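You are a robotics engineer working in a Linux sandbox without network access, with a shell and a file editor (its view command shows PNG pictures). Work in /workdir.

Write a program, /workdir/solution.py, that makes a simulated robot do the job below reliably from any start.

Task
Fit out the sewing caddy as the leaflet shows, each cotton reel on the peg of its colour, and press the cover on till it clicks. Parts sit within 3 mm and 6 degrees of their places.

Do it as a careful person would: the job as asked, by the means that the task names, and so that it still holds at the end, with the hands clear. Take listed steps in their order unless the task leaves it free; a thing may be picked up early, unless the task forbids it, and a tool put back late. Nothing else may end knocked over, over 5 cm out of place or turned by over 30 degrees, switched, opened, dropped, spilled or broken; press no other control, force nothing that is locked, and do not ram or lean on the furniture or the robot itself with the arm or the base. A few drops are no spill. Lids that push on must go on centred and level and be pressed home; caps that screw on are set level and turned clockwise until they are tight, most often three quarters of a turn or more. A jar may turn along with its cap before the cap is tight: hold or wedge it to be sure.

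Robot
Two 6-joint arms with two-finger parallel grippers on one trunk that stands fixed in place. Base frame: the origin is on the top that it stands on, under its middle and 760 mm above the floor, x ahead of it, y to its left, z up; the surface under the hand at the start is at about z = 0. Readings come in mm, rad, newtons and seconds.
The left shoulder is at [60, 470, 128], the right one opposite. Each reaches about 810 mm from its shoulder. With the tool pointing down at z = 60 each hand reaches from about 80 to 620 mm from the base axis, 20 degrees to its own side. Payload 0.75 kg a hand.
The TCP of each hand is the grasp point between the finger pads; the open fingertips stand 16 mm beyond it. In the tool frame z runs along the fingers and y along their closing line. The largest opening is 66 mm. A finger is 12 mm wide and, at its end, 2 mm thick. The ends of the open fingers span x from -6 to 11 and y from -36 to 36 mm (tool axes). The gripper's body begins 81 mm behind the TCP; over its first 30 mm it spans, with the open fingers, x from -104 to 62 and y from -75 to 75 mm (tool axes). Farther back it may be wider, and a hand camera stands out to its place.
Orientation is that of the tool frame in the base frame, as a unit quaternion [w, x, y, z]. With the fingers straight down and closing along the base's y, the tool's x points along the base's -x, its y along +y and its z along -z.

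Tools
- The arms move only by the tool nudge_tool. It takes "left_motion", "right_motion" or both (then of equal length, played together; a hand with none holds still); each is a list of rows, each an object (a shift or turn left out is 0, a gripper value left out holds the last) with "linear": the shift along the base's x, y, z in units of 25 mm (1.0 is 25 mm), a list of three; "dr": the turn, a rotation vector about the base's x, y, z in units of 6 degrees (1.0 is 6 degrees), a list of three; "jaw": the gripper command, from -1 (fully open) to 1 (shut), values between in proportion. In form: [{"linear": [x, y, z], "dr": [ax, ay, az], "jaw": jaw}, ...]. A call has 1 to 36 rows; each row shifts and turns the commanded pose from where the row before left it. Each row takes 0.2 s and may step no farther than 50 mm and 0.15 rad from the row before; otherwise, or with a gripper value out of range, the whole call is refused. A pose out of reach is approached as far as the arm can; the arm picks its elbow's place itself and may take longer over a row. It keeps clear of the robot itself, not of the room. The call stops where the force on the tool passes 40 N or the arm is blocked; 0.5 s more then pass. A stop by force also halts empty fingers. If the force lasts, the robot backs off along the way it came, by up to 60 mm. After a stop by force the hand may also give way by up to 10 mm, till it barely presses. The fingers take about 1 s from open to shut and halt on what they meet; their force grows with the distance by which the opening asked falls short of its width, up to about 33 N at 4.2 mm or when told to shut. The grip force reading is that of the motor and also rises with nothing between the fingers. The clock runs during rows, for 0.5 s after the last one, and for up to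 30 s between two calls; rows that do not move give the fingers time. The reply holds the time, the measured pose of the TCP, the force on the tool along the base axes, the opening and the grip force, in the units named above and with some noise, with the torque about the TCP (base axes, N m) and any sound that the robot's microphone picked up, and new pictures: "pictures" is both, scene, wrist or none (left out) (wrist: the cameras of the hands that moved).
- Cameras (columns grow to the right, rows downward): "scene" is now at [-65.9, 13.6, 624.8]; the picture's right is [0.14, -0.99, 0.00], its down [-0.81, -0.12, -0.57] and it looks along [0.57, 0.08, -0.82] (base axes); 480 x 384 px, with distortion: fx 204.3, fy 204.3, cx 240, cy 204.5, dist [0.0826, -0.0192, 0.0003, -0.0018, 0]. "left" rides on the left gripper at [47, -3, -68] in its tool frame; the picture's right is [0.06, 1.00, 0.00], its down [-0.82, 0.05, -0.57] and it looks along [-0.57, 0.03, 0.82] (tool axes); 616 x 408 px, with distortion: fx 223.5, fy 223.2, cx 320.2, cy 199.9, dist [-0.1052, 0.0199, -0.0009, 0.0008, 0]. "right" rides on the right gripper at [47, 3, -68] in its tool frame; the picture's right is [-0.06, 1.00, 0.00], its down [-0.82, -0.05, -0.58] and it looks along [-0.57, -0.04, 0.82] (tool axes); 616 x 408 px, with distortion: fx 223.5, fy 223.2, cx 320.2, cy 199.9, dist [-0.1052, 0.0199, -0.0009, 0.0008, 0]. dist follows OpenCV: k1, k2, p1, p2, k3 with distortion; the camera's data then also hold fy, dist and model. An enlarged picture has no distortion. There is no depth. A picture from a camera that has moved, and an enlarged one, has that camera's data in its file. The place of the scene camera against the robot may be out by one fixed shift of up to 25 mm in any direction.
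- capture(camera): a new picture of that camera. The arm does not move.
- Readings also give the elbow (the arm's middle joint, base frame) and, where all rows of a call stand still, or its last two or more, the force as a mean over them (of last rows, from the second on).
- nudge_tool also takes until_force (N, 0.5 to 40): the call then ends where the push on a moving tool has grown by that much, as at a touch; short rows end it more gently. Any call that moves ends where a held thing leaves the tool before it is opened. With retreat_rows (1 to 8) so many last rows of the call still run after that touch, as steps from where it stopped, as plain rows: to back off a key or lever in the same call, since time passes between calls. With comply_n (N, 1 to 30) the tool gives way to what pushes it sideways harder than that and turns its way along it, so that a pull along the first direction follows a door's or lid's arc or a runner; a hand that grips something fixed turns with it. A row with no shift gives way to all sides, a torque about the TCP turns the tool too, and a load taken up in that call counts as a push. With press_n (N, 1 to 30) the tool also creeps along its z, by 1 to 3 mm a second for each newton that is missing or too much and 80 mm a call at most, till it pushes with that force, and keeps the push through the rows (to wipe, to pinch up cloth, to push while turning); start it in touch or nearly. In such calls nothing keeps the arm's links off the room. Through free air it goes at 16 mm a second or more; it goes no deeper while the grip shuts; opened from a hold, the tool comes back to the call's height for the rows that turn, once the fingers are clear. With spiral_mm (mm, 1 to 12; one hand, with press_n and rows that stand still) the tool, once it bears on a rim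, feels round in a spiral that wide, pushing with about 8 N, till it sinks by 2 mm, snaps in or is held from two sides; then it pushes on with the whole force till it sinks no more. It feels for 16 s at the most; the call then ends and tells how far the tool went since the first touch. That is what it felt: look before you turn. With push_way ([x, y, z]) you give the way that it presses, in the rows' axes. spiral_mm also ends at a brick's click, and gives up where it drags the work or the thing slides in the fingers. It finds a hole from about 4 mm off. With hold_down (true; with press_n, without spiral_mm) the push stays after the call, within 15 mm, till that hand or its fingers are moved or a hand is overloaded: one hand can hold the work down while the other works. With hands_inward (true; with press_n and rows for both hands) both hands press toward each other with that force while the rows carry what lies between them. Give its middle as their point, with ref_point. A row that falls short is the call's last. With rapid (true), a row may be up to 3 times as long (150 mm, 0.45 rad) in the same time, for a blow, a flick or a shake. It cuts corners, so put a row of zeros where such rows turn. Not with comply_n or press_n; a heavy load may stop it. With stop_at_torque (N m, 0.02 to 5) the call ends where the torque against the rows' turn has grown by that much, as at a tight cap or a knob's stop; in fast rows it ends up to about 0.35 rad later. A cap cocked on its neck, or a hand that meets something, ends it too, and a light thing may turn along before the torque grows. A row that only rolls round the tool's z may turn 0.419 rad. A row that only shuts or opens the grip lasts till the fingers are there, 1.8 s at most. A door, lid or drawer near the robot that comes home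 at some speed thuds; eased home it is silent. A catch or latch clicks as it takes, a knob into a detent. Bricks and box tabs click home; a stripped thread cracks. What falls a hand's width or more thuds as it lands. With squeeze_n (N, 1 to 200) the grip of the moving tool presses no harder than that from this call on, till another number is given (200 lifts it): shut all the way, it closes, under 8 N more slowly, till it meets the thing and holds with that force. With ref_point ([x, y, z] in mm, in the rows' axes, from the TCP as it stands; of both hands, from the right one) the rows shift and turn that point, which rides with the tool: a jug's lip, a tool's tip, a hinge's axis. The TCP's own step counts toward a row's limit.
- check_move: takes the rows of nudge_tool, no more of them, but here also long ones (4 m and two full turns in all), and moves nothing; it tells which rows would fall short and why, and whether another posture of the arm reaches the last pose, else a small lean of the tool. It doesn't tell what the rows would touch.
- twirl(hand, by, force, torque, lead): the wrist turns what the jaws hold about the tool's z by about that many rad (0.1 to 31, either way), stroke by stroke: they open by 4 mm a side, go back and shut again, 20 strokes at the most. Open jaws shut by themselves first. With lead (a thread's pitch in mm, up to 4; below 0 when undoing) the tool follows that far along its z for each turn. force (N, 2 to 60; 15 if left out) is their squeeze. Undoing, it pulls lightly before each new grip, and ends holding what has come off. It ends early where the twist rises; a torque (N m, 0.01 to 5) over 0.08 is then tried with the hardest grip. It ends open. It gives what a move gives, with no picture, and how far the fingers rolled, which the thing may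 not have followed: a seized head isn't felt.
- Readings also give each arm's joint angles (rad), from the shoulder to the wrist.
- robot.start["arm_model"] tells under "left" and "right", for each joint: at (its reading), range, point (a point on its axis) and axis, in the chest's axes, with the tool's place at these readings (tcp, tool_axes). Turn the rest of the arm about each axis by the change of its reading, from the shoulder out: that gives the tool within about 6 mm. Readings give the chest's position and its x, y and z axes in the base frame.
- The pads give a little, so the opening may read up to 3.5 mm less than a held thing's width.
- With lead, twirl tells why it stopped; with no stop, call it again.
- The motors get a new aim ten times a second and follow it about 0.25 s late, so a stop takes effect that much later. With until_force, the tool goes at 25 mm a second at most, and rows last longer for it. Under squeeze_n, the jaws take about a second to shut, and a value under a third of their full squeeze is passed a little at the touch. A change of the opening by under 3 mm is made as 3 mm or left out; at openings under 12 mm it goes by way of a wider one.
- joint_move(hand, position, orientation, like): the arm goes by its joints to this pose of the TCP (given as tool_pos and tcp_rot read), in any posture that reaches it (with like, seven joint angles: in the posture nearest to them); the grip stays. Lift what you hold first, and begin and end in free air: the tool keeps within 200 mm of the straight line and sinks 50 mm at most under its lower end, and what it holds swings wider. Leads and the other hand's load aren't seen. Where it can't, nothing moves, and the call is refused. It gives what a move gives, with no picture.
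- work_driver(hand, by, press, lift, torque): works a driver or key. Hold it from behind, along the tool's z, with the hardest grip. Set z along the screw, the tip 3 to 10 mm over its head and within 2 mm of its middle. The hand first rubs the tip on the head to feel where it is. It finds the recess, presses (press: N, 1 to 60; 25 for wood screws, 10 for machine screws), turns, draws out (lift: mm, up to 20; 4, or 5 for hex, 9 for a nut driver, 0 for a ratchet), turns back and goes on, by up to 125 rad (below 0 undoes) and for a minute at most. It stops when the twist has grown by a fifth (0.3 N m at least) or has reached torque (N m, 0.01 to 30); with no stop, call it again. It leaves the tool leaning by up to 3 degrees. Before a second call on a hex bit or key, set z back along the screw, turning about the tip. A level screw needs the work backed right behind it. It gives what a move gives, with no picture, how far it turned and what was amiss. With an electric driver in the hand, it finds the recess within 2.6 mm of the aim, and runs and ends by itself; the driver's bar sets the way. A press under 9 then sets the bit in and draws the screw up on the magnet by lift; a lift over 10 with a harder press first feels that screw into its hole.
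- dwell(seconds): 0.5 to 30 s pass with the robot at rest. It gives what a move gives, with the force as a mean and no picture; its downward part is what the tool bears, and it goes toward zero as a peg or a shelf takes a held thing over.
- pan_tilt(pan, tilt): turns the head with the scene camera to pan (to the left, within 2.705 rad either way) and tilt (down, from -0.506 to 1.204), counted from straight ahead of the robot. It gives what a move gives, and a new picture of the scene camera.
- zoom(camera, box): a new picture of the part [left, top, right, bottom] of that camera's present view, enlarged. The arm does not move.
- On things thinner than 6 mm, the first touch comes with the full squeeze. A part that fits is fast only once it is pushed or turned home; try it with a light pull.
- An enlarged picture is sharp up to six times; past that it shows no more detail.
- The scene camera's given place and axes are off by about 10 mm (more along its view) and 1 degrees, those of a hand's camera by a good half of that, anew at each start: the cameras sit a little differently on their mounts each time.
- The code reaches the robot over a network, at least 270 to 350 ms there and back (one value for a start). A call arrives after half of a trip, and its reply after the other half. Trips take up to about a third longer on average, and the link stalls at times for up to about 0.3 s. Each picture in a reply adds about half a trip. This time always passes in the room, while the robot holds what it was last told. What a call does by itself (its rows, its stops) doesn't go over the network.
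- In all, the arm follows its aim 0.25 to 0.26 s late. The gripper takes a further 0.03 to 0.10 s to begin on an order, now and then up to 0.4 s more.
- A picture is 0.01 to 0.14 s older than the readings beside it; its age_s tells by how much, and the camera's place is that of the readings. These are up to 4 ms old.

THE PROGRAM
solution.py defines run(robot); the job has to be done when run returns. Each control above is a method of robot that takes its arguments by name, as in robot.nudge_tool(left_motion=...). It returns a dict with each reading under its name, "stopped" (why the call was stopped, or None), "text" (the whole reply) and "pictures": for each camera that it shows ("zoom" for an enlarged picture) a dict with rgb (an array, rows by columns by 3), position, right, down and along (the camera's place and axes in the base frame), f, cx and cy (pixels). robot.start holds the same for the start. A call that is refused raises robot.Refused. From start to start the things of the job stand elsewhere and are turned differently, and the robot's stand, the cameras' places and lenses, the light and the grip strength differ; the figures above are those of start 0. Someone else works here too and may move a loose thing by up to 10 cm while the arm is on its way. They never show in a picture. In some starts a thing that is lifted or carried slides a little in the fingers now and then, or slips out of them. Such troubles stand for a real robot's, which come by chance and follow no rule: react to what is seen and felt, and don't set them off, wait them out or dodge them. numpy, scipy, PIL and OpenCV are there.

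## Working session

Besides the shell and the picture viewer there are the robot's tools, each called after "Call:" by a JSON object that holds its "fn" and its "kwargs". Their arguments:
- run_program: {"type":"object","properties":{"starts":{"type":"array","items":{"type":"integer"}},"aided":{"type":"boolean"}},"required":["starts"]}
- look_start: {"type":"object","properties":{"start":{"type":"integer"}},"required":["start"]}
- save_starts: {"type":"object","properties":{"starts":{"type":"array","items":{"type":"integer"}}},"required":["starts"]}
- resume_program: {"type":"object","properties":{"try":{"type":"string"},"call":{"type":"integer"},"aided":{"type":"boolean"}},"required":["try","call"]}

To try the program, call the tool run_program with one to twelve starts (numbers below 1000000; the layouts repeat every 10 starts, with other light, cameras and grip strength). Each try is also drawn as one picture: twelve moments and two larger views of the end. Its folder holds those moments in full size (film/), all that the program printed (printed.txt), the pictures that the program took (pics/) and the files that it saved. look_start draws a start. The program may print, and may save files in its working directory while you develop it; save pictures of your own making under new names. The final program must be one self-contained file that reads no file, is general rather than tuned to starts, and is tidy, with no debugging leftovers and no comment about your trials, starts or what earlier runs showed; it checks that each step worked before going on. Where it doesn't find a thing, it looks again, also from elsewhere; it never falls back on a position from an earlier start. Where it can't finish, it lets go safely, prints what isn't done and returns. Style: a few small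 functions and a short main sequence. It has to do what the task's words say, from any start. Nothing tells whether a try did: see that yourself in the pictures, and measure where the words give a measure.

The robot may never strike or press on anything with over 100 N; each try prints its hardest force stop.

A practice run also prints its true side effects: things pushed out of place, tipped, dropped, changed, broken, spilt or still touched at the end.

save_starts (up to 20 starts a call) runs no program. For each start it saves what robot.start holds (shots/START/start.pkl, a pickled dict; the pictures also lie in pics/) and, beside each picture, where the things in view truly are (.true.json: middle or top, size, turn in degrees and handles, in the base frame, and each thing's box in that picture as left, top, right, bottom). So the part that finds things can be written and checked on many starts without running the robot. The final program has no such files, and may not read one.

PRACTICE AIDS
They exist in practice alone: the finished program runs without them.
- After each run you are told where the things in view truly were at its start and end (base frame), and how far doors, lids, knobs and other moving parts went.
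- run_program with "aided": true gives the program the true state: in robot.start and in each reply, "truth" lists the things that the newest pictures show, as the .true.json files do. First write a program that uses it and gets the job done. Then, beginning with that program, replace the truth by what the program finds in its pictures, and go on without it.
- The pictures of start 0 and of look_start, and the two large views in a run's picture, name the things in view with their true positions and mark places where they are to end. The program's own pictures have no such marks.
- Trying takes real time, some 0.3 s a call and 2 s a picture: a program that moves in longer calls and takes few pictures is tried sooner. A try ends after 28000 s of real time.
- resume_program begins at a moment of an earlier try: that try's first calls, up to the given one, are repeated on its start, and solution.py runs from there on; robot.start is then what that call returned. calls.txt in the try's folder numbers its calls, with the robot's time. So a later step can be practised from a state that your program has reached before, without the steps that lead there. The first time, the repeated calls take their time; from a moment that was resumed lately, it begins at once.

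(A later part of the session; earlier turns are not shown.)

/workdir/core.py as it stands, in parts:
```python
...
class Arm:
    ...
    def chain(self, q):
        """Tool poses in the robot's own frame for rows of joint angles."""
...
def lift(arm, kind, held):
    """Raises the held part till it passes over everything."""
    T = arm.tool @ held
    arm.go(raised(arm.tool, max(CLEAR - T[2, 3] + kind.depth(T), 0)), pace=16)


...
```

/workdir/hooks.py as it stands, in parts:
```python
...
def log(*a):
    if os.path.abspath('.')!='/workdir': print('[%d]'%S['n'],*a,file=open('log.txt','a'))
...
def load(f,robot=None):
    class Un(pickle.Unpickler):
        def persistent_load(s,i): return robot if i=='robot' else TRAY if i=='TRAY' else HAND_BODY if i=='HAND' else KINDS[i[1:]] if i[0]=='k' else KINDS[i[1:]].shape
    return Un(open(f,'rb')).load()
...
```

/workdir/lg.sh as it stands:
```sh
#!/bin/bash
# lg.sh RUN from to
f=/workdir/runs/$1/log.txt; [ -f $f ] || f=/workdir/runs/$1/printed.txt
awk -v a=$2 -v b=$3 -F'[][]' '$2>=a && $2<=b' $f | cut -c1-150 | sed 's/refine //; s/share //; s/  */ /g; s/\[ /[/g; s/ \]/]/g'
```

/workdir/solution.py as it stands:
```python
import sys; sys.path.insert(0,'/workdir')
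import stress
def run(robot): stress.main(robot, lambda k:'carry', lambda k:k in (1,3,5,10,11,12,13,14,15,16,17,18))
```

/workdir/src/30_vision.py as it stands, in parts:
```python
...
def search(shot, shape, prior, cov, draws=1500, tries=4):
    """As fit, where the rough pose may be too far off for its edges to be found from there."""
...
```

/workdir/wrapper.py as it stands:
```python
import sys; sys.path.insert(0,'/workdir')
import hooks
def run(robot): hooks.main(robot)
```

```bash
cd /workdir; cat ds.py; for r in 033_start1022 033_start1036; do echo $r; grep -h "DROP\|RETRY\|== step" runs/$r/log.txt | sed 's/== step //; s/ t=.*//; s/RETRY the //' | awk '{ $1=""; print }' | tr '\n' ';' | sed 's/; \([0-9]\+\) [a-z ]*; DROP/\n\1 DROP/g' | sed 's/; [0-9]\+ [a-z ]*;/;/g' | cut -c1-420; echo; done
```

```text
"""ds.py RUNPREFIX: per drop, what followed"""
import sys,re,glob
for run in sorted(glob.glob(f'runs/{sys.argv[1]}*')):
    out=[]
    for l in open(run+'/log.txt'):
        n=l.split()[0]
        if 'DROP' in l: out.append(n+re.search(r'DROP (\w+)',l)[1]+':'); first=True
        elif 'RETRY' in l and 'not in the fingers' not in l and 'skipped' not in l: out.append('{'+n+l.split('RETRY')[1].strip()[-34:]+'}')
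        elif 'STOPPED' in l and 'left the tool' not in l: out.append('{'+l.strip()[:110]+'}')
        elif 'missing' in l and 'missing []' not in l: out.append('{'+n+re.search(r'missing (\[.*?\])',l)[1][:40]+'}')
        elif 'plan' in l and out and out[-1].endswith(':'): out[-1]+=re.search(r'tilt (\d+)',l)[1]
    print(run[5:],' '.join(out)[:1800])
033_start1022
 0 reel rack
1 DROP red reel at [ 89.4 129.5 124.5]; red reel is not in the fingers; red reel is not in the fingers; 2 orange reel
3 DROP yellow reel at [ 63.5 67.7 124.6]; yellow reel is not in the fingers; yellow reel is not in the fingers; yellow reel cannot be gripped; yellow reel was not found; yellow reel cannot be gripped; yellow reel was not found; yellow reel cannot be gripped; yellow reel was not found; yellow reel cannot be gripped; RETRY GAVEUP yellow reel the yellow reel cannot be gripped; 4 green reel
5 DROP blue reel at [ 66.7 -9.3 124. ]; blue reel is not in the fingers; blue reel is not in the fingers; blue reel cannot be gripped; blue reel was not found; blue reel cannot be gripped; blue reel was not found; blue reel cannot be gripped; blue reel was not found; blue reel cannot be gripped; RETRY GAVEUP blue reel the blue reel cannot be gripped; 7 short divider; 9 long divider
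10 DROP needle wheel at [-61.7 90.3 107. ]; needle wheel is not in the fingers; needle wheel is not in the fingers
11 DROP pin cushion at [-11.4 81.9 109. ]; pin cushion is not in the fingers; pin cushion is not in the fingers; pin cushion is not in the fingers; pin cushion is not in the fingers; hand does not get round the pin cushion; hand does not get round the pin cushion; hand does not get round the pin cushion; 11 pin cushion
12 DROP tape measure at [-52. -65.2 107.7]; tape measure is not in the fingers; tape measure is not in the fingers; tape measure is not where it was; tape measure was not found; tape measure is not where it was; tape measure was not found; tape measure is not where it was; tape measure was not found; tape measure is not where it was; RETRY GAVEUP tape measure the tape measure is not where it was
13 DROP chalk pencil at [ 14.5 9.9 135.3]; chalk pencil is not in the fingers; chalk pencil is not in the fingers; 13 chalk pencil
14 DROP needle case at [ 58.3 96.9 136.1]; needle case is not in the fingers; needle case is not in the fingers; needle case cannot be gripped; needle case was not found; needle case cannot be gripped; needle case was not found; needle case cannot be gripped; needle case was not found; needle case cannot be gripped; RETRY GAVEUP needle case the needle case cannot be gripped
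15 DROP thimble at [-18. 126.3 107.1]; thimble is not in the fingers; thimble is not in the fingers; 15 thimble
16 DROP bobbin at [-39.9 13.9 102.8]; bobbin is not in the fingers; bobbin is not in the fingers; 16 bobbin
17 DROP bobbin at [ -0.5 -15.2 105.5]; bobbin is not in the fingers; bobbin is not in the fingers; bobbin cannot be gripped; bobbin cannot be gripped; bobbin cannot be gripped; bobbin was not found; bobbin cannot be gripped; bobbin cannot be gripped; bobbin cannot be gripped; RETRY GAVEUP bobbin the bobbin cannot be gripped; bobbin cannot be gripped; bobbin cannot be gripped; bobbin could not be gripped; bobbin canno

033_start1036
 0 reel rack
1 DROP red reel at [ 71.5 108.2 124.1]; red reel is not in the fingers; red reel is not in the fingers; 2 orange reel
3 DROP yellow reel at [ 63.9 89.1 124.5]; yellow reel is not in the fingers; yellow reel is not in the fingers; yellow reel is not where it was; yellow reel cannot be gripped; yellow reel was not found; yellow reel cannot be gripped; yellow reel was not found; yellow reel cannot be gripped; yellow reel was not found; RETRY GAVEUP yellow reel the yellow reel was not found; 4 green reel
5 DROP blue reel at [ 55.9 -30. 125.3]; blue reel is not in the fingers; blue reel is not in the fingers; hand does not get round the blue reel; hand does not get round the blue reel; hand does not get round the blue reel; hand does not get round the blue reel; hand does not get round the blue reel; hand does not get round the blue reel; hand does not get round the blue reel; RETRY GAVEUP blue reel the hand does not 
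10 DROP needle wheel at [-26.7 137.5 108.9]; needle wheel is not in the fingers; needle wheel is not in the fingers; needle wheel is not where it was; needle wheel is not where it was; needle wheel was not found; needle wheel is not where it was; needle wheel is not where it was; needle wheel was not found; needle wheel is not where it was; RETRY GAVEUP needle wheel the needle wheel is not where it was
11 DROP pin cushion at [-36.8 28.4 109.6]; pin cushion is not in the fingers; pin cushion is not in the fingers; pin cushion was not found; pin cushion was not found; pin cushion was not found; pin cushion was not found; pin cushion was not found; pin cushion was not found; pin cushion was not found; RETRY GAVEUP pin cushion the pin cushion was not found
12 DROP tape measure at [-56. 16.3 109.1]; tape measure is not in the fingers; tape measure is not in the fingers; tape measure is not where it was; tape measure is not where it was; tape measure was not found; tape measure is not where it was; tape measure is not where it was; tape measure was not found; tape measure is not where it was; RETRY GAVEUP tape measure the tape measure is not where it was
13 DROP chalk pencil at [ 21.7 8. 135.4]; chalk pencil is not in the fingers; chalk pencil is not in the fingers; chalk pencil was not found; chalk pencil is not where it was; chalk pencil was not found; chalk pencil was not found; chalk pencil was not found; chalk pencil was not found; chalk pencil was not found; RETRY GAVEUP chalk pencil the chalk pencil was not found
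14 DROP needle case at [ 41.3 66.4 136.2]; needle case is not in the fingers; needle case is not in the fingers; 14 needle case
15 DROP thimble at [-13.7 121.6 108.3]; thimble is not in the fingers; thimble is not in the fingers; 15 thimble
16 DROP bobbin at [ -7. -73.9 103.3]; bobbin is not in the fingers; bobbin is not in the fingers; 16 bobbin
17 DROP bobbin at [ -8.6 -66.1 105.4]; bobbin is not in the fingers; bobbin is not in the fingers; bobbin is not where it was; bobbin could not be gripped; bobbin is not where it was; bobbin cannot be gripped; bobbin was not found; bobbin is not where it was; bobbin is not where it was; RETRY GAVEUP bobbin the bobbin is not where it was; bobbin could not be gripped; bobbin is not where it was; bobbin cannot be grippe
```

```bash
cd /workdir; grep -l "left the tool" runs/0[12]*/log.txt runs/030*/log.txt runs/032*/log.txt 2>/dev/null; cat > t54.py <<'EOF'
from hooks import *
import glob
for f in sorted(glob.glob('runs/0[12]*/log.txt')+glob.glob('runs/03[02]*/log.txt')):
    L=open(f).read().split('\n')
    for i,l in enumerate(L):
        if 'left the tool' in l or 'thud' in l or 'not in the fingers' in l:
            print(f[5:-8],l[:150])
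EOF
python t54.py
```

```text
runs/026_start32/log.txt
runs/026_start38/log.txt
runs/030_start42/log.txt
026_start32 [65] STOPPED nudge_tool stopped in row 6 (left hand): the held thing left the tool; the commanded pose is now the measured one
026_start32 [65] RETRY the reel rack is not in the fingers
026_start36 [522] RETRY the bobbin is not in the fingers
026_start36 [525] SOUND 'thud'
026_start36 [557] SOUND 'thud, thud'
026_start38 [418] STOPPED nudge_tool stopped in row 7 (left hand): the held thing left the tool; the commanded pose is now the measured one
026_start38 [418] RETRY the pin cushion is not in the fingers
030_start42 [591] STOPPED nudge_tool stopped in row 5 (right hand): the held thing left the tool; the commanded pose is now the measured one
030_start42 [591] RETRY the cover is not in the fingers
030_start42 [591] RETRY the cover is not in the fingers
```

```bash
cd /workdir; cat > t54.py <<'EOF'
from hooks import *
for run,n in (('026_start32',65),('026_start38',418),('030_start42',591)):
    M=load(f'runs/{run}/moves.pkl'); b,_=load(sorted(__import__('glob').glob(f'runs/{run}/state_00*'))[0])
    for m in M:
        if m['n']==n:
            a=b.arms[m['side']=='right']; z=a.chain(m['path'])[:,2,3]; print(run,'path z',z-z[0],'ended',a.chain(m['q'])[0,2,3]-z[0],'opening',m['opening'])
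    print(''.join(open(f'runs/{run}/calls.txt').readlines()[n-4:n+1]))
EOF
python t54.py; ./lg.sh 026_start36 505 530; grep -h "slid\|askew" runs/0[123]*/log.txt | head; python - <<'EOF'
import re,glob
# in-hand changes between successive looks
import numpy as np
for f in sorted(glob.glob('/workdir/runs/02[6-9]*/log.txt')+glob.glob('/workdir/runs/03[02]*/log.txt')):
    k=0
    for l in open(f):
        if 'grip 0.0' in l: k=0
        if 'in_hand' in l:
            v=np.array(re.search(r'refine [a-z ]*\[(.*?)\]',l)[1].split(),float); k+=1
            if np.linalg.norm(v[:3])>(5 if k==1 else 2.5) or np.linalg.norm(v[3:])>(6 if k==1 else 4): print(f[14:25],k,l[:110].replace('  ',' '))
EOF
```

```text
026_start32 path z [ 0.  13.3 26.7 40.  53.3 66.7] ended 65.40000000000026 opening 0.0
62 109.5 s zoom
63 112.2 s nudge_tool
64 113.9 s nudge_tool
65 116.3 s nudge_tool
66 118.6 s nudge_tool

026_start38 path z [ 0.  15.3 30.6 45.9 61.2 76.4] ended 77.80000000000024 opening 0.0
415 654.3 s zoom
416 656.7 s nudge_tool
417 658.4 s nudge_tool
418 660.9 s nudge_tool
419 662.9 s nudge_tool

030_start42 path z [ 0.  15.2 30.4 45.6 60.8 76.1] ended 61.59999999999994 opening 0.0
588 994.6 s nudge_tool
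589 996.3 s nudge_tool
590 997.6 s nudge_tool
591 999.8 s nudge_tool
592 1001.0 s nudge_tool

[509] settled in 7 [-0.4 -0.1 -1.3] yaw -0.1 
[510] entered [1.2 -0.7 6.3] F [-1.9 6.7 0.8]
[513] bobbin [-3.2 1.8 -3.9 2.7 4.6 -0.1] 0.13 n 25 at [9.1 -82.3 22.2] axis [3.8 -1.9] agree 0.25 in_hand<look_at_seat
[513] bobbin [0.5 -0.1 12.4 -14.3 -27. 0.2] 0.33 n 78 at [12.8 -84.2 38.5] axis [-26.4 14.3] agree 0.42 in_hand<look_at_seat
[517] bobbin [-0.6 0.3 0.6 2.4 1.1 0.4] 0.37 n 102 at [-20.5 -43.4 63.] axis [1.1 -2.6] agree 0.89 in_hand<look_at_seat
[517] bobbin [-1.3 0.8 1. 5.5 4.1 -0.5] 0.41 n 119 at [-21.2 -42.9 63.4] axis [4.1 -5.7] agree 0.86 in_hand<look_at_seat
[520] settled in 3 [-2.1 1.5 -3.1] yaw -0.2 FAILED
[521] entered [1.9 -2.7 5.] F [7.6 -11.7 6.7]
[522] RETRY the bobbin is not in the fingers
[525] SOUND 'thud'
026_start32 2 [353]  refine short divider [-2.3 -0.3 2. -0.3 0.4 -0.4] share 0.76 n 65 at [-34.1 -44.3 59.2] axis [0.4 
026_start32 3 [498]  refine needle case [-0.7 1.1 0.2 3.8 2.2 0.2] share 0.76 n 156 at [ 0.9 16.4 41.6] axis [ 1.9 -3.
026_start32 1 [539]  refine bobbin [-0.6 0.1 -0.2 0.1 10.2 -0.3] share 0.86 n 166 at [ 0.1 -85.4 91.2] axis [10.4 -0.4]
026_start34 7 [364]  refine long divider [-0.3 -0.4 0.2 -4.  1.2 -0.1] share 0.90 n 354 at [30.9 -0.5 39.9] axis [1.1 4.5
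026_start36 3 [179]  refine green reel [-0.4 2.5 0.2 0.  0.  0.1] share 0.64 n 201 at [ 64.4 -19.  41.4] axis [-0.4 
026_start36 1 [310]  refine long divider [-0.4 -3.1 -6.8 -0.3 0.3 0.3] share 0.56 n 211 at [30.7 -2.9 95.4] axis [0.5 0.3
026_start36 3 [326]  refine long divider [-1.5 -0.6 0.7 -3.7 3.9 0.3] share 0.67 n 269 at [31. -0.5 40.5] axis [4.1 4.6
026_start36 3 [513]  refine bobbin [-3.2 1.8 -3.9 2.7 4.6 -0.1] share 0.13 n 25 at [ 9.1 -82.3 22.2] axis [ 3.8 -1.9] 
026_start36 4 [513]  refine bobbin [ 0.5 -0.1 12.4 -14.3 -27.  0.2] share 0.33 n 78 at [ 12.8 -84.2 38.5] axis [-26.4
026_start36 6 [517]  refine bobbin [-1.3 0.8 1.  5.5 4.1 -0.5] share 0.41 n 119 at [-21.2 -42.9 63.4] axis [ 4.1 -5.7]
026_start36 4 [575]  refine bobbin [ -1.7 -0.9  6.8 -3. -11.8  0.6] share 0.57 n 30 at [ -1.3 -86.7 26.9] axis [-11.8
026_start36 5 [579]  refine bobbin [ -7.8 -0.4  1.5  0.5 -11.1 -1.1] share 0.30 n 96 at [ -5.3 -83.3 72.9] axis [-11.1
026_start36 6 [579]  refine bobbin [ -4.8  0.5 -1.  -1.1 -29.9 -1.7] share 0.29 n 86 at [ -2.3 -82.4 70.3] axis [-28.6
026_start36 7 [589]  refine bobbin [-0.2 0.2 -2.1 -1.2 9.4 1. ] share 0.41 n 123 at [ 1.9 -82.4 24.6] axis [8.9 1.2] a
026_start36 8 [589]  refine bobbin [ 6.3 1.7 -9.8 1.5 22.8 -3.6] share 0.84 n 178 at [ 8.4 -80.8 16.9] axis [21.8 -2.2]
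026_start37 6 [308]  refine short divider [-1.8 -0.1 0. -0.6 11.5 -0.2] share 0.76 n 144 at [-28.8 43.4 40. ] axis [10.
026_start37 8 [320]  refine short divider [-1.7 -0.1 -0.2 -0.9 12. -0.3] share 0.73 n 161 at [-29.3 43.6 40.5] axis [10.
026_start38 2 [292]  refine short divider [ 0.3 0. -3.5 -0.  0. -0. ] share 0.89 n 171 at [-33. -43.2 56. ] axis [0.2
026_start38 3 [337]  refine long divider [-0.5 -0.5 0.6 -3.8 1.9 -0.2] share 0.83 n 344 at [31. -0.8 40.1] axis [2.2 4.5
026_start38 5 [354]  refine long divider [-0.5 -0.8 0.6 -3.9 1.1 -0.1] share 0.87 n 360 at [31.3 -5.4 41.4] axis [1.1 5. 
026_start39 5 [328]  refine long divider [-0.2 -0.9 0.4 -4.  1. -0.1] share 0.77 n 314 at [31.5 -4.6 41.4] axis [0.6 5.2
026_start39 7 [341]  refine long divider [-0.1 -0.7 0.5 -4.1 1.3 -0.1] share 0.77 n 326 at [31.5 -4.9 41.5] axis [0.7 5.2
026_start39 3 [389]  refine needle wheel [ 0.  0.  0.3 -3.2 -3.2 0.2] share 0.79 n 381 at [-51.3 81.3 38.7] axis [-3.5
026_start39 3 [479]  refine chalk pencil [-0.4 1.  0.  4.4 1.9 -0.6] share 0.67 n 108 at [ -0.3 -17.9 42.5] axis [ 1.6
026_start39 3 [505]  refine needle case [-0.7 1.3 0.4 4.8 2.7 -0.2] share 0.71 n 143 at [ 0.2 15.5 41.3] axis [ 2.3 -4.
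026_start39 1 [608]  refine thimble [-1.5 2.4 2.5 8.  5.4 0.3] share 0.82 n 103 at [-0.3 86.7 99. ] axis [ 5.4 -7.9] a
026_start39 3 [722]  refine cover [-0.3 -2.5 0.2 -4.1 0.5 -0.1] share 0.68 n 428 at [ 0.2 2.9 69.8] axis [0.2 2.6] agree
030_start41 3 [336]  refine long divider [-0.3 -0.6 0.5 -4.3 1.  0.1] share 0.93 n 358 at [30.7 -0.8 40.8] axis [1. 4.6
030_start41 5 [355]  refine long divider [-0.3 -0.6 0.3 -3.9 1. -0.1] share 0.95 n 361 at [30.5 -0.3 40.5] axis [0.9 4.4
030_start41 7 [374]  refine long divider [-0.2 -0.5 0.3 -4.2 0.6 -0.1] share 0.96 n 358 at [30.4 -0.2 40.7] axis [0.3 4.6
030_start41 3 [409]  refine needle wheel [ 0.  0.  0.4 -3.1 -3.3 -0.9] share 0.85 n 405 at [-49.4 84.3 29.8] axis [-3.4
030_start42 2 [356]  refine needle wheel [-0.3 0.2 -4.2 -0.3 0.3 -0.7] share 0.86 n 412 at [-50.2 86.2 32.2] axis [0.7 
030_start42 1 [530]  refine bobbin [ 2.1  1.8  1.3 13.6 -13.7  0.5] share 0.96 n 140 at [ 5.6 -83.1 89.8] axis [-13.
030_start43 3 [379]  refine long divider [-0.3 -0.5 0.6 -4.  0.4 0.1] share 0.76 n 289 at [30.6 -0.4 40.1] axis [0.4 4.3
030_start44 2 [288]  refine short divider [-2.4 -0.  1.8 0.2 0.5 0.3] share 0.78 n 94 at [-34.4 43.2 60.1] axis [ 0.6
030_start44 3 [297]  refine short divider [ 1.8 -0.  1.4 0.5 -4.9 -0.9] share 0.79 n 101 at [-28.4 41.8 34.8] axis [-5.
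030_start44 5 [316]  refine short divider [ 1.5 0.4 -2.1 0.4 0.4 0.9] share 0.89 n 103 at [-29.8 42.  30.7] axis [ 0.
030_start46 1 [329]  refine long divider [-0.6 -5.2 -2.7 -0.3 0.2 0.4] share 0.81 n 295 at [ 28.2 -5.3 100.5] axis [0.2 
030_start46 3 [341]  refine long divider [ 0. -0.7 0.8 -4.4 0.4 0.6] share 0.86 n 326 at [32.3 -2.7 42.4] axis [-0.  5
030_start46 3 [468]  refine chalk pencil [-0.5 0.7 -0.2 4.4 2.7 -0. ] share 0.76 n 114 at [ 1.3 -18.  42. ] axis [ 2.4
030_start48 2 [78]  refine reel rack [ 0. -0.1 -3.9 -0.5 -2.6 -0.6] share 0.68 n 973 at [60.8 -1.8 42.9] axis [-2.9 0.9] 
030_start48 1 [379]  refine long divider [-0.2 -5.3 -2.9 -0.7 0.  0.2] share 0.89 n 353 at [28.9 -6.6 99.5] axis [0.1 0.8
030_start48 3 [513]  refine needle case [-0.6 0.9 0.1 3.8 1.9 -0.3] share 0.74 n 151 at [ 0.6 15.8 40.9] axis [ 1.6 -3.
030_start49 3 [391]  refine long divider [-0.2 -0.7 0. -4.3 -0. -0.1] share 0.66 n 250 at [30.3 -1.2 40.6] axis [-0.  5
030_start49 3 [513]  refine chalk pencil [-0.6 0.9 0.1 4.5 3.1 0.2] share 0.73 n 119 at [ 0.1 -18.  43.5] axis [ 2.9
030_start49 3 [540]  refine needle case [-0.6 0.9 0.  3.4 2.3 -0.3] share 0.73 n 149 at [-0.2 16. 42.4] axis [ 2.1 -2.
030_start51 1 [326]  refine long divider [-0.4 -2.1 -5.5 -0.2 0.1 0.1] share 0.90 n 358 at [30.7 -2.6 95.4] axis [0. 0.4
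032_start10 3 [437]  refine short divider [-1.9 0.2 3.4 0.7 2. -0. ] share 0.73 n 99 at [-29.5 41.4 44.9] axis [ 1.5
032_start10 4 [442]  refine short divider [-0.9 -0.2 -2.4 -0.8 6.3 0.1] share 0.83 n 105 at [-30.9 41.7 54. ] axis [6.5
032_start10 6 [459]  refine short divider [-0.3 0. -2.1 -0.2 4.8 -0.1] share 0.96 n 108 at [-31.1 43.5 54.4] axis [ 4.
```

```bash
cd /workdir; cp wrapper.py solution.py; rm -rf src_034; cp -r src src_034
df -h /workdir | tail -1; du -sh runs
```

```text
/dev/vda        252G   20G   62G  25% /
18G	runs
```

Call:
{"fn": "run_program", "kwargs": {"starts": [52,53,54,55,56,57,58,59,60,61,62,63]}}

```text
start 52: the program ran to its end; ended at 1131 s after 695 calls; force stops 0; side effects: none; picture: runs/034_start52/film.png
truly, at the start (base frame, mm): reel rack middle [408.0, 65.0, 35.0], turned -90.0 degrees; red cotton reel middle [392.0, 242.0, 29.0], turned -90.0 degrees; orange cotton reel middle [491.0, 266.0, 29.0], turned 14.0 degrees; yellow cotton reel middle [325.0, 242.0, 29.0], turned -90.0 degrees; green cotton reel middle [416.0, 419.0, 12.0], turned -176.0 degrees; blue cotton reel middle [348.0, 365.0, 29.0], turned 33.0 degrees; purple cotton reel middle [377.0, 319.0, 29.0], turned 66.0 degrees; long divider middle [460.0, 65.0, 27.0], turned -90.0 degrees; short divider middle [490.0, 140.0, 27.0], turned -90.0 degrees; short divider middle [490.0, -10.0, 27.0], turned -90.0 degrees; needle wheel middle [58.0, 222.0, 9.0], turned 55.0 degrees; tape measure middle [195.0, 242.0, 18.0], turned -90.0 degrees; pin cushion middle [325.0, 302.0, 25.0], turned -90.0 degrees; brass thimble middle [195.0, 302.0, 20.0], turned -90.0 degrees; white bobbin middle [206.0, 455.0, 6.0], turned -126.0 degrees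; white bobbin middle [256.0, 293.0, 15.0], turned -80.0 degrees
truly, at the end (base frame, mm): reel rack middle [322.0, 65.0, 31.0], turned -90.0 degrees; red cotton reel middle [327.0, 165.0, 41.0], turned -105.0 degrees; orange cotton reel middle [327.0, 125.0, 41.0], turned -32.0 degrees; yellow cotton reel middle [327.0, 85.0, 41.0], turned -120.0 degrees; green cotton reel middle [326.0, 45.0, 41.0], turned 48.0 degrees; blue cotton reel middle [325.0, 6.0, 41.0], turned -13.0 degrees; purple cotton reel middle [326.0, -34.0, 41.0], turned 21.0 degrees; long divider middle [293.0, 64.0, 31.0], turned 90.0 degrees; short divider middle [232.0, 22.0, 31.0], turned 0.0 degrees; short divider middle [232.0, 107.0, 31.0], turned 0.0 degrees; needle wheel middle [213.0, 149.0, 28.0], turned 100.0 degrees; tape measure middle [213.0, -21.0, 28.0], turned -165.0 degrees; pin cushion middle [213.0, 64.0, 35.0], turned 166.0 degrees; brass thimble middle [265.0, 149.0, 30.0], turned -104.0 degrees; white bobbin middle [264.0, -21.0, 25.0], turned 70.0 degrees; white bobbin middle [264.0, -20.0, 48.0], turned -110.0 degrees

start 53: the program ran to its end; ended at 1311 s after 846 calls; force stops 0; side effects: none; picture: runs/034_start53/film.png
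truly, at the start (base frame, mm): reel rack middle [408.0, 15.0, 35.0], turned -90.0 degrees; red cotton reel middle [392.0, 192.0, 29.0], turned -90.0 degrees; orange cotton reel middle [539.0, 234.0, 12.0], turned 97.0 degrees; yellow cotton reel middle [325.0, 192.0, 29.0], turned -90.0 degrees; green cotton reel middle [421.0, 318.0, 29.0], turned 86.0 degrees; blue cotton reel middle [193.0, 421.0, 20.0], turned 156.0 degrees; purple cotton reel middle [392.0, 252.0, 29.0], turned -90.0 degrees; long divider middle [460.0, 15.0, 27.0], turned -90.0 degrees; short divider middle [490.0, 90.0, 27.0], turned -90.0 degrees; short divider middle [490.0, -60.0, 27.0], turned -90.0 degrees; needle wheel middle [77.0, 181.0, 9.0], turned -176.0 degrees; tape measure middle [195.0, 192.0, 18.0], turned -90.0 degrees; pin cushion middle [325.0, 252.0, 25.0], turned -90.0 degrees; brass thimble middle [226.0, 241.0, 20.0], turned 109.0 degrees; white bobbin middle [333.0, 428.0, 6.0], turned 124.0 degrees; white bobbin middle [152.0, 249.0, 10.0], turned 84.0 degrees
truly, at the end (base frame, mm): reel rack middle [323.0, 13.0, 31.0], turned -90.0 degrees; red cotton reel middle [327.0, 112.0, 41.0], turned -108.0 degrees; orange cotton reel middle [327.0, 72.0, 41.0], turned -10.0 degrees; yellow cotton reel middle [327.0, 33.0, 41.0], turned -118.0 degrees; green cotton reel middle [327.0, -7.0, 41.0], turned 40.0 degrees; blue cotton reel middle [327.0, -47.0, 41.0], turned -144.0 degrees; purple cotton reel middle [327.0, -88.0, 41.0], turned -136.0 degrees; long divider middle [293.0, 13.0, 31.0], turned -90.0 degrees; short divider middle [233.0, 56.0, 31.0], turned 0.0 degrees; short divider middle [233.0, -28.0, 31.0], turned 180.0 degrees; needle wheel middle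 [213.0, 98.0, 28.0], turned -130.0 degrees; tape measure middle [212.0, -72.0, 28.0], turned -166.0 degrees; pin cushion middle [212.0, 13.0, 35.0], turned 180.0 degrees; brass thimble middle [265.0, 98.0, 30.0], turned 113.0 degrees; white bobbin middle [265.0, -72.0, 48.0], turned 84.0 degrees; white bobbin middle [264.0, -71.0, 25.0], turned -140.0 degrees

start 54: the program ran to its end; ended at 1051 s after 642 calls; force stops 0; side effects: none; picture: runs/034_start54/film.png
truly, at the start (base frame, mm): reel rack middle [458.0, 15.0, 35.0], turned -90.0 degrees; red cotton reel middle [442.0, 192.0, 29.0], turned -90.0 degrees; orange cotton reel middle [540.0, 187.0, 29.0], turned 139.0 degrees; yellow cotton reel middle [375.0, 192.0, 29.0], turned -90.0 degrees; green cotton reel middle [482.0, 369.0, 12.0], turned 4.0 degrees; blue cotton reel middle [119.0, 167.0, 20.0], turned -22.0 degrees; purple cotton reel middle [442.0, 252.0, 29.0], turned -90.0 degrees; long divider middle [510.0, 15.0, 27.0], turned -90.0 degrees; short divider middle [540.0, 90.0, 27.0], turned -90.0 degrees; short divider middle [540.0, -60.0, 27.0], turned -90.0 degrees; needle wheel middle [219.0, 442.0, 9.0], turned -12.0 degrees; tape measure middle [217.0, 201.0, 18.0], turned -175.0 degrees; pin cushion middle [375.0, 252.0, 25.0], turned -90.0 degrees; brass thimble middle [310.0, 229.0, 20.0], turned 70.0 degrees; white bobbin middle [245.0, 356.0, 6.0], turned 141.0 degrees; white bobbin middle [304.0, 263.0, 15.0], turned 1.0 degrees
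truly, at the end (base frame, mm): reel rack middle [371.0, 16.0, 31.0], turned -90.0 degrees; red cotton reel middle [375.0, 116.0, 41.0], turned -105.0 degrees; orange cotton reel middle [375.0, 76.0, 41.0], turned 95.0 degrees; yellow cotton reel middle [375.0, 36.0, 41.0], turned -120.0 degrees; green cotton reel middle [376.0, -4.0, 41.0], turned 142.0 degrees; blue cotton reel middle [375.0, -44.0, 41.0], turned -22.0 degrees; purple cotton reel middle [375.0, -84.0, 41.0], turned -151.0 degrees; long divider middle [342.0, 16.0, 31.0], turned -90.0 degrees; short divider middle [282.0, -27.0, 31.0], turned 0.0 degrees; short divider middle [282.0, 58.0, 31.0], turned -180.0 degrees; needle wheel middle [262.0, 99.0, 28.0], turned -86.0 degrees; tape measure middle [262.0, -71.0, 28.0], turned -176.0 degrees; pin cushion middle [262.0, 14.0, 35.0], turned 166.0 degrees; brass thimble middle [314.0, 99.0, 30.0], turned 53.0 degrees; white bobbin middle [314.0, -70.0, 25.0], turned -159.0 degrees; white bobbin middle [314.0, -70.0, 48.0], turned -14.0 degrees

start 55: the program ran to its end; ended at 1171 s after 729 calls; force stops 0; side effects: none; picture: runs/034_start55/film.png
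truly, at the start (base frame, mm): reel rack middle [458.0, 15.0, 35.0], turned -90.0 degrees; red cotton reel middle [442.0, 192.0, 29.0], turned -90.0 degrees; orange cotton reel middle [529.0, 211.0, 29.0], turned 4.0 degrees; yellow cotton reel middle [576.0, 211.0, 20.0], turned 91.0 degrees; green cotton reel middle [415.0, 295.0, 29.0], turned -76.0 degrees; blue cotton reel middle [286.0, 390.0, 20.0], turned -55.0 degrees; purple cotton reel middle [442.0, 252.0, 29.0], turned -90.0 degrees; long divider middle [510.0, 15.0, 27.0], turned -90.0 degrees; short divider middle [540.0, 90.0, 27.0], turned -90.0 degrees; short divider middle [540.0, -60.0, 27.0], turned -90.0 degrees; needle wheel middle [386.0, 396.0, 9.0], turned -160.0 degrees; tape measure middle [245.0, 192.0, 18.0], turned -90.0 degrees; pin cushion middle [332.0, 250.0, 25.0], turned -126.0 degrees; brass thimble middle [226.0, 268.0, 20.0], turned -90.0 degrees; white bobbin middle [211.0, 423.0, 6.0], turned -105.0 degrees; white bobbin middle [196.0, 199.0, 6.0], turned 124.0 degrees
truly, at the end (base frame, mm): reel rack middle [372.0, 13.0, 31.0], turned -90.0 degrees; red cotton reel middle [377.0, 113.0, 41.0], turned -106.0 degrees; orange cotton reel middle [377.0, 73.0, 41.0], turned -41.0 degrees; yellow cotton reel middle [377.0, 33.0, 41.0], turned 16.0 degrees; green cotton reel middle [377.0, -7.0, 41.0], turned -121.0 degrees; blue cotton reel middle [376.0, -47.0, 41.0], turned -114.0 degrees; purple cotton reel middle [376.0, -87.0, 41.0], turned -151.0 degrees; long divider middle [343.0, 13.0, 31.0], turned -90.0 degrees; short divider middle [282.0, 56.0, 31.0], turned 0.0 degrees; short divider middle [282.0, -28.0, 31.0], turned 180.0 degrees; needle wheel middle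 [263.0, 98.0, 28.0], turned 169.0 degrees; tape measure middle [262.0, -72.0, 28.0], turned -90.0 degrees; pin cushion middle [263.0, 13.0, 35.0], turned 128.0 degrees; brass thimble middle [316.0, 99.0, 30.0], turned -103.0 degrees; white bobbin middle [314.0, -71.0, 37.0], turned 82.0 degrees; white bobbin middle [315.0, -71.0, 25.0], turned 116.0 degrees

start 56: the program ran to its end; ended at 1086 s after 645 calls; force stops 0; side effects: none; picture: runs/034_start56/film.png
truly, at the start (base frame, mm): reel rack middle [458.0, 15.0, 35.0], turned -90.0 degrees; red cotton reel middle [442.0, 192.0, 29.0], turned -90.0 degrees; orange cotton reel middle [510.0, 192.0, 29.0], turned -90.0 degrees; yellow cotton reel middle [375.0, 192.0, 29.0], turned -90.0 degrees; green cotton reel middle [473.0, 361.0, 12.0], turned 0.0 degrees; blue cotton reel middle [237.0, 426.0, 20.0], turned 80.0 degrees; purple cotton reel middle [476.0, 263.0, 29.0], turned 82.0 degrees; long divider middle [510.0, 15.0, 27.0], turned -90.0 degrees; short divider middle [540.0, 90.0, 27.0], turned -90.0 degrees; short divider middle [540.0, -60.0, 27.0], turned -90.0 degrees; needle wheel middle [400.0, 420.0, 9.0], turned -55.0 degrees; tape measure middle [245.0, 192.0, 18.0], turned -90.0 degrees; pin cushion middle [375.0, 252.0, 25.0], turned -90.0 degrees; brass thimble middle [245.0, 252.0, 20.0], turned -90.0 degrees; white bobbin middle [81.0, 207.0, 6.0], turned 64.0 degrees; white bobbin middle [304.0, 239.0, 15.0], turned 119.0 degrees
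truly, at the end (base frame, mm): reel rack middle [371.0, 14.0, 31.0], turned -90.0 degrees; red cotton reel middle [377.0, 113.0, 41.0], turned -105.0 degrees; orange cotton reel middle [376.0, 73.0, 41.0], turned -135.0 degrees; yellow cotton reel middle [376.0, 33.0, 41.0], turned -118.0 degrees; green cotton reel middle [376.0, -7.0, 41.0], turned 108.0 degrees; blue cotton reel middle [375.0, -47.0, 41.0], turned -113.0 degrees; purple cotton reel middle [375.0, -87.0, 41.0], turned 20.0 degrees; long divider middle [342.0, 13.0, 31.0], turned -90.0 degrees; short divider middle [282.0, -29.0, 31.0], turned 0.0 degrees; short divider middle [283.0, 57.0, 31.0], turned 180.0 degrees; needle wheel middle [262.0, 99.0, 28.0], turned -101.0 degrees; tape measure middle [262.0, -72.0, 28.0], turned -90.0 degrees; pin cushion middle [262.0, 13.0, 35.0], turned 166.0 degrees; brass thimble middle [313.0, 99.0, 30.0], turned -105.0 degrees; white bobbin middle [314.0, -71.0, 25.0], turned 122.0 degrees; white bobbin middle [314.0, -71.0, 48.0], turned 104.0 degrees

start 57: the program ran to its end; ended at 1078 s after 656 calls; force stops 0; side effects: none; picture: runs/034_start57/film.png
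truly, at the start (base frame, mm): reel rack middle [458.0, 15.0, 35.0], turned -90.0 degrees; red cotton reel middle [442.0, 192.0, 29.0], turned -90.0 degrees; orange cotton reel middle [508.0, 174.0, 29.0], turned -41.0 degrees; yellow cotton reel middle [375.0, 192.0, 29.0], turned -90.0 degrees; green cotton reel middle [586.0, 302.0, 12.0], turned -90.0 degrees; blue cotton reel middle [406.0, 388.0, 20.0], turned 49.0 degrees; purple cotton reel middle [457.0, 273.0, 29.0], turned 123.0 degrees; long divider middle [510.0, 15.0, 27.0], turned -90.0 degrees; short divider middle [540.0, 90.0, 27.0], turned -90.0 degrees; short divider middle [540.0, -60.0, 27.0], turned -90.0 degrees; needle wheel middle [157.0, 183.0, 9.0], turned 3.0 degrees; tape measure middle [245.0, 192.0, 18.0], turned -90.0 degrees; pin cushion middle [375.0, 252.0, 25.0], turned -90.0 degrees; brass thimble middle [245.0, 252.0, 20.0], turned -90.0 degrees; white bobbin middle [231.0, 347.0, 11.0], turned 52.0 degrees; white bobbin middle [310.0, 252.0, 15.0], turned -90.0 degrees
truly, at the end (base frame, mm): reel rack middle [371.0, 16.0, 31.0], turned -90.0 degrees; red cotton reel middle [375.0, 116.0, 41.0], turned -108.0 degrees; orange cotton reel middle [375.0, 76.0, 41.0], turned -87.0 degrees; yellow cotton reel middle [375.0, 36.0, 41.0], turned -121.0 degrees; green cotton reel middle [375.0, -4.0, 41.0], turned 30.0 degrees; blue cotton reel middle [374.0, -44.0, 41.0], turned -13.0 degrees; purple cotton reel middle [374.0, -85.0, 41.0], turned 61.0 degrees; long divider middle [342.0, 15.0, 31.0], turned -90.0 degrees; short divider middle [281.0, -28.0, 31.0], turned 0.0 degrees; short divider middle [281.0, 58.0, 31.0], turned 180.0 degrees; needle wheel middle [262.0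, 100.0, 28.0], turned 32.0 degrees; tape measure middle [262.0, -70.0, 28.0], turned -90.0 degrees; pin cushion middle [262.0, 15.0, 35.0], turned 166.0 degrees; brass thimble middle [313.0, 101.0, 30.0], turned -104.0 degrees; white bobbin middle [314.0, -70.0, 48.0], turned -122.0 degrees; white bobbin middle [314.0, -70.0, 37.0], turned -103.0 degrees

start 58: the program ran to its end; ended at 1257 s after 784 calls; force stops 0; side effects: none; picture: runs/034_start58/film.png
truly, at the start (base frame, mm): reel rack middle [458.0, 15.0, 35.0], turned -90.0 degrees; red cotton reel middle [442.0, 192.0, 29.0], turned -90.0 degrees; orange cotton reel middle [574.0, 199.0, 20.0], turned 134.0 degrees; yellow cotton reel middle [375.0, 192.0, 29.0], turned -90.0 degrees; green cotton reel middle [460.0, 300.0, 29.0], turned -17.0 degrees; blue cotton reel middle [69.0, 219.0, 20.0], turned 10.0 degrees; purple cotton reel middle [458.0, 241.0, 29.0], turned -38.0 degrees; long divider middle [510.0, 15.0, 27.0], turned -90.0 degrees; short divider middle [540.0, 90.0, 27.0], turned -90.0 degrees; short divider middle [540.0, -60.0, 27.0], turned -90.0 degrees; needle wheel middle [265.0, 328.0, 18.0], turned 3.0 degrees; tape measure middle [245.0, 192.0, 18.0], turned -90.0 degrees; pin cushion middle [380.0, 268.0, 25.0], turned -58.0 degrees; brass thimble middle [195.0, 186.0, 11.0], turned 154.0 degrees; white bobbin middle [408.0, 386.0, 6.0], turned -168.0 degrees; white bobbin middle [260.0, 240.0, 15.0], turned -79.0 degrees
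truly, at the end (base frame, mm): reel rack middle [373.0, 14.0, 31.0], turned -90.0 degrees; red cotton reel middle [378.0, 113.0, 41.0], turned -119.0 degrees; orange cotton reel middle [378.0, 73.0, 41.0], turned 89.0 degrees; yellow cotton reel middle [378.0, 33.0, 41.0], turned -119.0 degrees; green cotton reel middle [377.0, -7.0, 41.0], turned -63.0 degrees; blue cotton reel middle [377.0, -46.0, 41.0], turned 26.0 degrees; purple cotton reel middle [377.0, -87.0, 41.0], turned -85.0 degrees; long divider middle [343.0, 13.0, 31.0], turned -90.0 degrees; short divider middle [284.0, 57.0, 31.0], turned -1.0 degrees; short divider middle [282.0, -28.0, 31.0], turned 180.0 degrees; needle wheel middle [264.0, 99.0, 28.0], turned -12.0 degrees; tape measure middle [263.0, -71.0, 28.0], turned -91.0 degrees; pin cushion middle [263.0, 14.0, 35.0], turned -164.0 degrees; brass thimble middle [316.0, 99.0, 30.0], turned 109.0 degrees; white bobbin middle [314.0, -70.0, 25.0], turned 177.0 degrees; white bobbin middle [315.0, -71.0, 48.0], turned -95.0 degrees

start 59: the program ran to its end; ended at 1103 s after 685 calls; force stops 0; side effects: none; picture: runs/034_start59/film.png
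truly, at the start (base frame, mm): reel rack middle [458.0, 15.0, 35.0], turned -90.0 degrees; red cotton reel middle [442.0, 192.0, 29.0], turned -90.0 degrees; orange cotton reel middle [510.0, 192.0, 29.0], turned -90.0 degrees; yellow cotton reel middle [375.0, 192.0, 29.0], turned -90.0 degrees; green cotton reel middle [487.0, 325.0, 29.0], turned 169.0 degrees; blue cotton reel middle [347.0, 414.0, 20.0], turned -15.0 degrees; purple cotton reel middle [430.0, 239.0, 29.0], turned -174.0 degrees; long divider middle [510.0, 15.0, 27.0], turned -90.0 degrees; short divider middle [540.0, 90.0, 27.0], turned -90.0 degrees; short divider middle [540.0, -60.0, 27.0], turned -90.0 degrees; needle wheel middle [244.0, 345.0, 16.0], turned 32.0 degrees; tape measure middle [194.0, 196.0, 14.0], turned -170.0 degrees; pin cushion middle [375.0, 252.0, 25.0], turned -90.0 degrees; brass thimble middle [245.0, 252.0, 20.0], turned -90.0 degrees; white bobbin middle [311.0, 349.0, 10.0], turned 84.0 degrees; white bobbin middle [296.0, 227.0, 15.0], turned -168.0 degrees
truly, at the end (base frame, mm): reel rack middle [372.0, 14.0, 31.0], turned -90.0 degrees; red cotton reel middle [376.0, 114.0, 41.0], turned -104.0 degrees; orange cotton reel middle [377.0, 74.0, 41.0], turned -104.0 degrees; yellow cotton reel middle [377.0, 34.0, 41.0], turned -119.0 degrees; green cotton reel middle [377.0, -6.0, 41.0], turned 123.0 degrees; blue cotton reel middle [377.0, -46.0, 41.0], turned -90.0 degrees; purple cotton reel middle [377.0, -87.0, 41.0], turned 141.0 degrees; long divider middle [342.0, 13.0, 31.0], turned -90.0 degrees; short divider middle [282.0, -28.0, 31.0], turned 0.0 degrees; short divider middle [282.0, 57.0, 31.0], turned 180.0 degrees; needle wheel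 middle [263.0, 99.0, 28.0], turned -102.0 degrees; tape measure middle [262.0, -72.0, 28.0], turned -66.0 degrees; pin cushion middle [262.0, 13.0, 35.0], turned -179.0 degrees; brass thimble middle [315.0, 99.0, 30.0], turned -91.0 degrees; white bobbin middle [315.0, -71.0, 37.0], turned 115.0 degrees; white bobbin middle [315.0, -71.0, 48.0], turned 178.0 degrees

start 60: the program ran to its end; ended at 1117 s after 680 calls; force stops 0; side effects: none; picture: runs/034_start60/film.png
truly, at the start (base frame, mm): reel rack middle [458.0, 15.0, 35.0], turned -90.0 degrees; red cotton reel middle [442.0, 192.0, 29.0], turned -90.0 degrees; orange cotton reel middle [507.0, 223.0, 29.0], turned 43.0 degrees; yellow cotton reel middle [375.0, 192.0, 29.0], turned -90.0 degrees; green cotton reel middle [481.0, 375.0, 12.0], turned -177.0 degrees; blue cotton reel middle [103.0, 253.0, 20.0], turned 7.0 degrees; purple cotton reel middle [442.0, 252.0, 29.0], turned -90.0 degrees; long divider middle [510.0, 15.0, 27.0], turned -90.0 degrees; short divider middle [540.0, 90.0, 27.0], turned -90.0 degrees; short divider middle [540.0, -60.0, 27.0], turned -90.0 degrees; needle wheel middle [391.0, 382.0, 9.0], turned -170.0 degrees; tape measure middle [245.0, 192.0, 18.0], turned -90.0 degrees; pin cushion middle [366.0, 247.0, 25.0], turned 162.0 degrees; brass thimble middle [245.0, 252.0, 20.0], turned -90.0 degrees; white bobbin middle [235.0, 411.0, 6.0], turned -21.0 degrees; white bobbin middle [306.0, 228.0, 15.0], turned 15.0 degrees
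truly, at the end (base frame, mm): reel rack middle [372.0, 16.0, 31.0], turned -90.0 degrees; red cotton reel middle [376.0, 115.0, 41.0], turned -107.0 degrees; orange cotton reel middle [375.0, 76.0, 41.0], turned -2.0 degrees; yellow cotton reel middle [375.0, 36.0, 41.0], turned -105.0 degrees; green cotton reel middle [375.0, -5.0, 41.0], turned 50.0 degrees; blue cotton reel middle [375.0, -45.0, 41.0], turned 6.0 degrees; purple cotton reel middle [374.0, -84.0, 41.0], turned -151.0 degrees; long divider middle [343.0, 14.0, 31.0], turned -90.0 degrees; short divider middle [282.0, -28.0, 31.0], turned 0.0 degrees; short divider middle [282.0, 58.0, 31.0], turned 180.0 degrees; needle wheel middle [262.0, 99.0, 28.0], turned 159.0 degrees; tape measure middle [262.0, -71.0, 28.0], turned -90.0 degrees; pin cushion middle [262.0, 14.0, 35.0], turned 57.0 degrees; brass thimble middle [315.0, 99.0, 30.0], turned -105.0 degrees; white bobbin middle [314.0, -70.0, 25.0], turned -140.0 degrees; white bobbin middle [315.0, -70.0, 48.0], turned 1.0 degrees

start 61: the program ran to its end; ended at 1086 s after 709 calls; force stops 0; side effects: none; picture: runs/034_start61/film.png
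truly, at the start (base frame, mm): reel rack middle [408.0, 15.0, 35.0], turned -90.0 degrees; red cotton reel middle [392.0, 192.0, 29.0], turned -90.0 degrees; orange cotton reel middle [482.0, 212.0, 29.0], turned 153.0 degrees; yellow cotton reel middle [325.0, 192.0, 29.0], turned -90.0 degrees; green cotton reel middle [401.0, 330.0, 29.0], turned -116.0 degrees; blue cotton reel middle [325.0, 410.0, 20.0], turned 87.0 degrees; purple cotton reel middle [388.0, 267.0, 29.0], turned 32.0 degrees; long divider middle [460.0, 15.0, 27.0], turned -90.0 degrees; short divider middle [490.0, 90.0, 27.0], turned -90.0 degrees; short divider middle [490.0, -60.0, 27.0], turned -90.0 degrees; needle wheel middle [216.0, 337.0, 18.0], turned -78.0 degrees; tape measure middle [195.0, 192.0, 18.0], turned -90.0 degrees; pin cushion middle [325.0, 252.0, 25.0], turned -90.0 degrees; brass thimble middle [197.0, 266.0, 20.0], turned 128.0 degrees; white bobbin middle [110.0, 221.0, 6.0], turned -19.0 degrees; white bobbin middle [238.0, 242.0, 15.0], turned 40.0 degrees
truly, at the end (base frame, mm): reel rack middle [322.0, 15.0, 31.0], turned -90.0 degrees; red cotton reel middle [326.0, 114.0, 41.0], turned -89.0 degrees; orange cotton reel middle [326.0, 74.0, 41.0], turned 124.0 degrees; yellow cotton reel middle [326.0, 34.0, 41.0], turned -119.0 degrees; green cotton reel middle [326.0, -6.0, 41.0], turned -176.0 degrees; blue cotton reel middle [326.0, -46.0, 41.0], turned 28.0 degrees; purple cotton reel middle [326.0, -86.0, 41.0], turned 7.0 degrees; long divider middle [293.0, 14.0, 31.0], turned -90.0 degrees; short divider middle [232.0, -28.0, 31.0], turned 0.0 degrees; short divider middle [232.0, 57.0, 31.0], turned 180.0 degrees; needle wheel middle [213.0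, 99.0, 28.0], turned -78.0 degrees; tape measure middle [212.0, -71.0, 28.0], turned -166.0 degrees; pin cushion middle [212.0, 14.0, 35.0], turned 165.0 degrees; brass thimble middle [265.0, 100.0, 30.0], turned 127.0 degrees; white bobbin middle [265.0, -71.0, 25.0], turned 26.0 degrees; white bobbin middle [264.0, -70.0, 48.0], turned 10.0 degrees

start 62: the program ran to its end; ended at 1388 s after 904 calls; force stops 0; side effects: none; picture: runs/034_start62/film.png
truly, at the start (base frame, mm): reel rack middle [408.0, 65.0, 35.0], turned -90.0 degrees; red cotton reel middle [392.0, 242.0, 29.0], turned -90.0 degrees; orange cotton reel middle [491.0, 266.0, 29.0], turned 14.0 degrees; yellow cotton reel middle [325.0, 242.0, 29.0], turned -90.0 degrees; green cotton reel middle [416.0, 419.0, 12.0], turned -176.0 degrees; blue cotton reel middle [348.0, 365.0, 29.0], turned 33.0 degrees; purple cotton reel middle [377.0, 319.0, 29.0], turned 66.0 degrees; long divider middle [460.0, 65.0, 27.0], turned -90.0 degrees; short divider middle [490.0, 140.0, 27.0], turned -90.0 degrees; short divider middle [490.0, -10.0, 27.0], turned -90.0 degrees; needle wheel middle [58.0, 222.0, 9.0], turned 55.0 degrees; tape measure middle [195.0, 242.0, 18.0], turned -90.0 degrees; pin cushion middle [325.0, 302.0, 25.0], turned -90.0 degrees; brass thimble middle [195.0, 302.0, 20.0], turned -90.0 degrees; white bobbin middle [207.0, 455.0, 6.0], turned -126.0 degrees; white bobbin middle [256.0, 293.0, 15.0], turned -80.0 degrees
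truly, at the end (base frame, mm): reel rack middle [322.0, 65.0, 31.0], turned -90.0 degrees; red cotton reel middle [326.0, 164.0, 41.0], turned -97.0 degrees; orange cotton reel middle [326.0, 124.0, 41.0], turned -32.0 degrees; yellow cotton reel middle [326.0, 84.0, 41.0], turned -119.0 degrees; green cotton reel middle [326.0, 45.0, 41.0], turned 46.0 degrees; blue cotton reel middle [326.0, 4.0, 41.0], turned -13.0 degrees; purple cotton reel middle [325.0, -36.0, 41.0], turned 21.0 degrees; long divider middle [293.0, 63.0, 31.0], turned -90.0 degrees; short divider middle [232.0, 21.0, 31.0], turned 0.0 degrees; short divider middle [232.0, 107.0, 31.0], turned 0.0 degrees; needle wheel middle [213.0, 149.0, 28.0], turned 100.0 degrees; tape measure middle [212.0, -21.0, 28.0], turned -165.0 degrees; pin cushion middle [212.0, 64.0, 35.0], turned 165.0 degrees; brass thimble middle [265.0, 148.0, 30.0], turned -102.0 degrees; white bobbin middle [264.0, -21.0, 25.0], turned 54.0 degrees; white bobbin middle [263.0, -21.0, 37.0], turned -110.0 degrees

start 63: the program ran to its end; ended at 1037 s after 637 calls; force stops 0; side effects: none; picture: runs/034_start63/film.png
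truly, at the start (base frame, mm): reel rack middle [408.0, 15.0, 35.0], turned -90.0 degrees; red cotton reel middle [392.0, 192.0, 29.0], turned -90.0 degrees; orange cotton reel middle [539.0, 234.0, 12.0], turned 97.0 degrees; yellow cotton reel middle [325.0, 192.0, 29.0], turned -90.0 degrees; green cotton reel middle [421.0, 318.0, 29.0], turned 86.0 degrees; blue cotton reel middle [193.0, 421.0, 20.0], turned 156.0 degrees; purple cotton reel middle [392.0, 252.0, 29.0], turned -90.0 degrees; long divider middle [460.0, 15.0, 27.0], turned -90.0 degrees; short divider middle [490.0, 90.0, 27.0], turned -90.0 degrees; short divider middle [490.0, -60.0, 27.0], turned -90.0 degrees; needle wheel middle [77.0, 181.0, 9.0], turned -176.0 degrees; tape measure middle [195.0, 192.0, 18.0], turned -90.0 degrees; pin cushion middle [325.0, 252.0, 25.0], turned -90.0 degrees; brass thimble middle [226.0, 241.0, 20.0], turned 109.0 degrees; white bobbin middle [333.0, 428.0, 6.0], turned 124.0 degrees; white bobbin middle [152.0, 249.0, 10.0], turned 84.0 degrees
truly, at the end (base frame, mm): reel rack middle [322.0, 15.0, 31.0], turned -90.0 degrees; red cotton reel middle [325.0, 115.0, 41.0], turned -106.0 degrees; orange cotton reel middle [325.0, 75.0, 41.0], turned 8.0 degrees; yellow cotton reel middle [325.0, 35.0, 41.0], turned -104.0 degrees; green cotton reel middle [325.0, -5.0, 41.0], turned 40.0 degrees; blue cotton reel middle [325.0, -45.0, 41.0], turned -144.0 degrees; purple cotton reel middle [325.0, -85.0, 41.0], turned -136.0 degrees; long divider middle [292.0, 15.0, 31.0], turned -90.0 degrees; short divider middle [232.0, 57.0, 31.0], turned 0.0 degrees; short divider middle [233.0, -27.0, 31.0], turned 180.0 degrees; needle wheel middle [212.0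, 99.0, 28.0], turned -132.0 degrees; tape measure middle [212.0, -70.0, 28.0], turned -166.0 degrees; pin cushion middle [212.0, 14.0, 35.0], turned 180.0 degrees; brass thimble middle [264.0, 99.0, 30.0], turned 110.0 degrees; white bobbin middle [264.0, -70.0, 48.0], turned 64.0 degrees; white bobbin middle [264.0, -70.0, 37.0], turned -175.0 degrees
```

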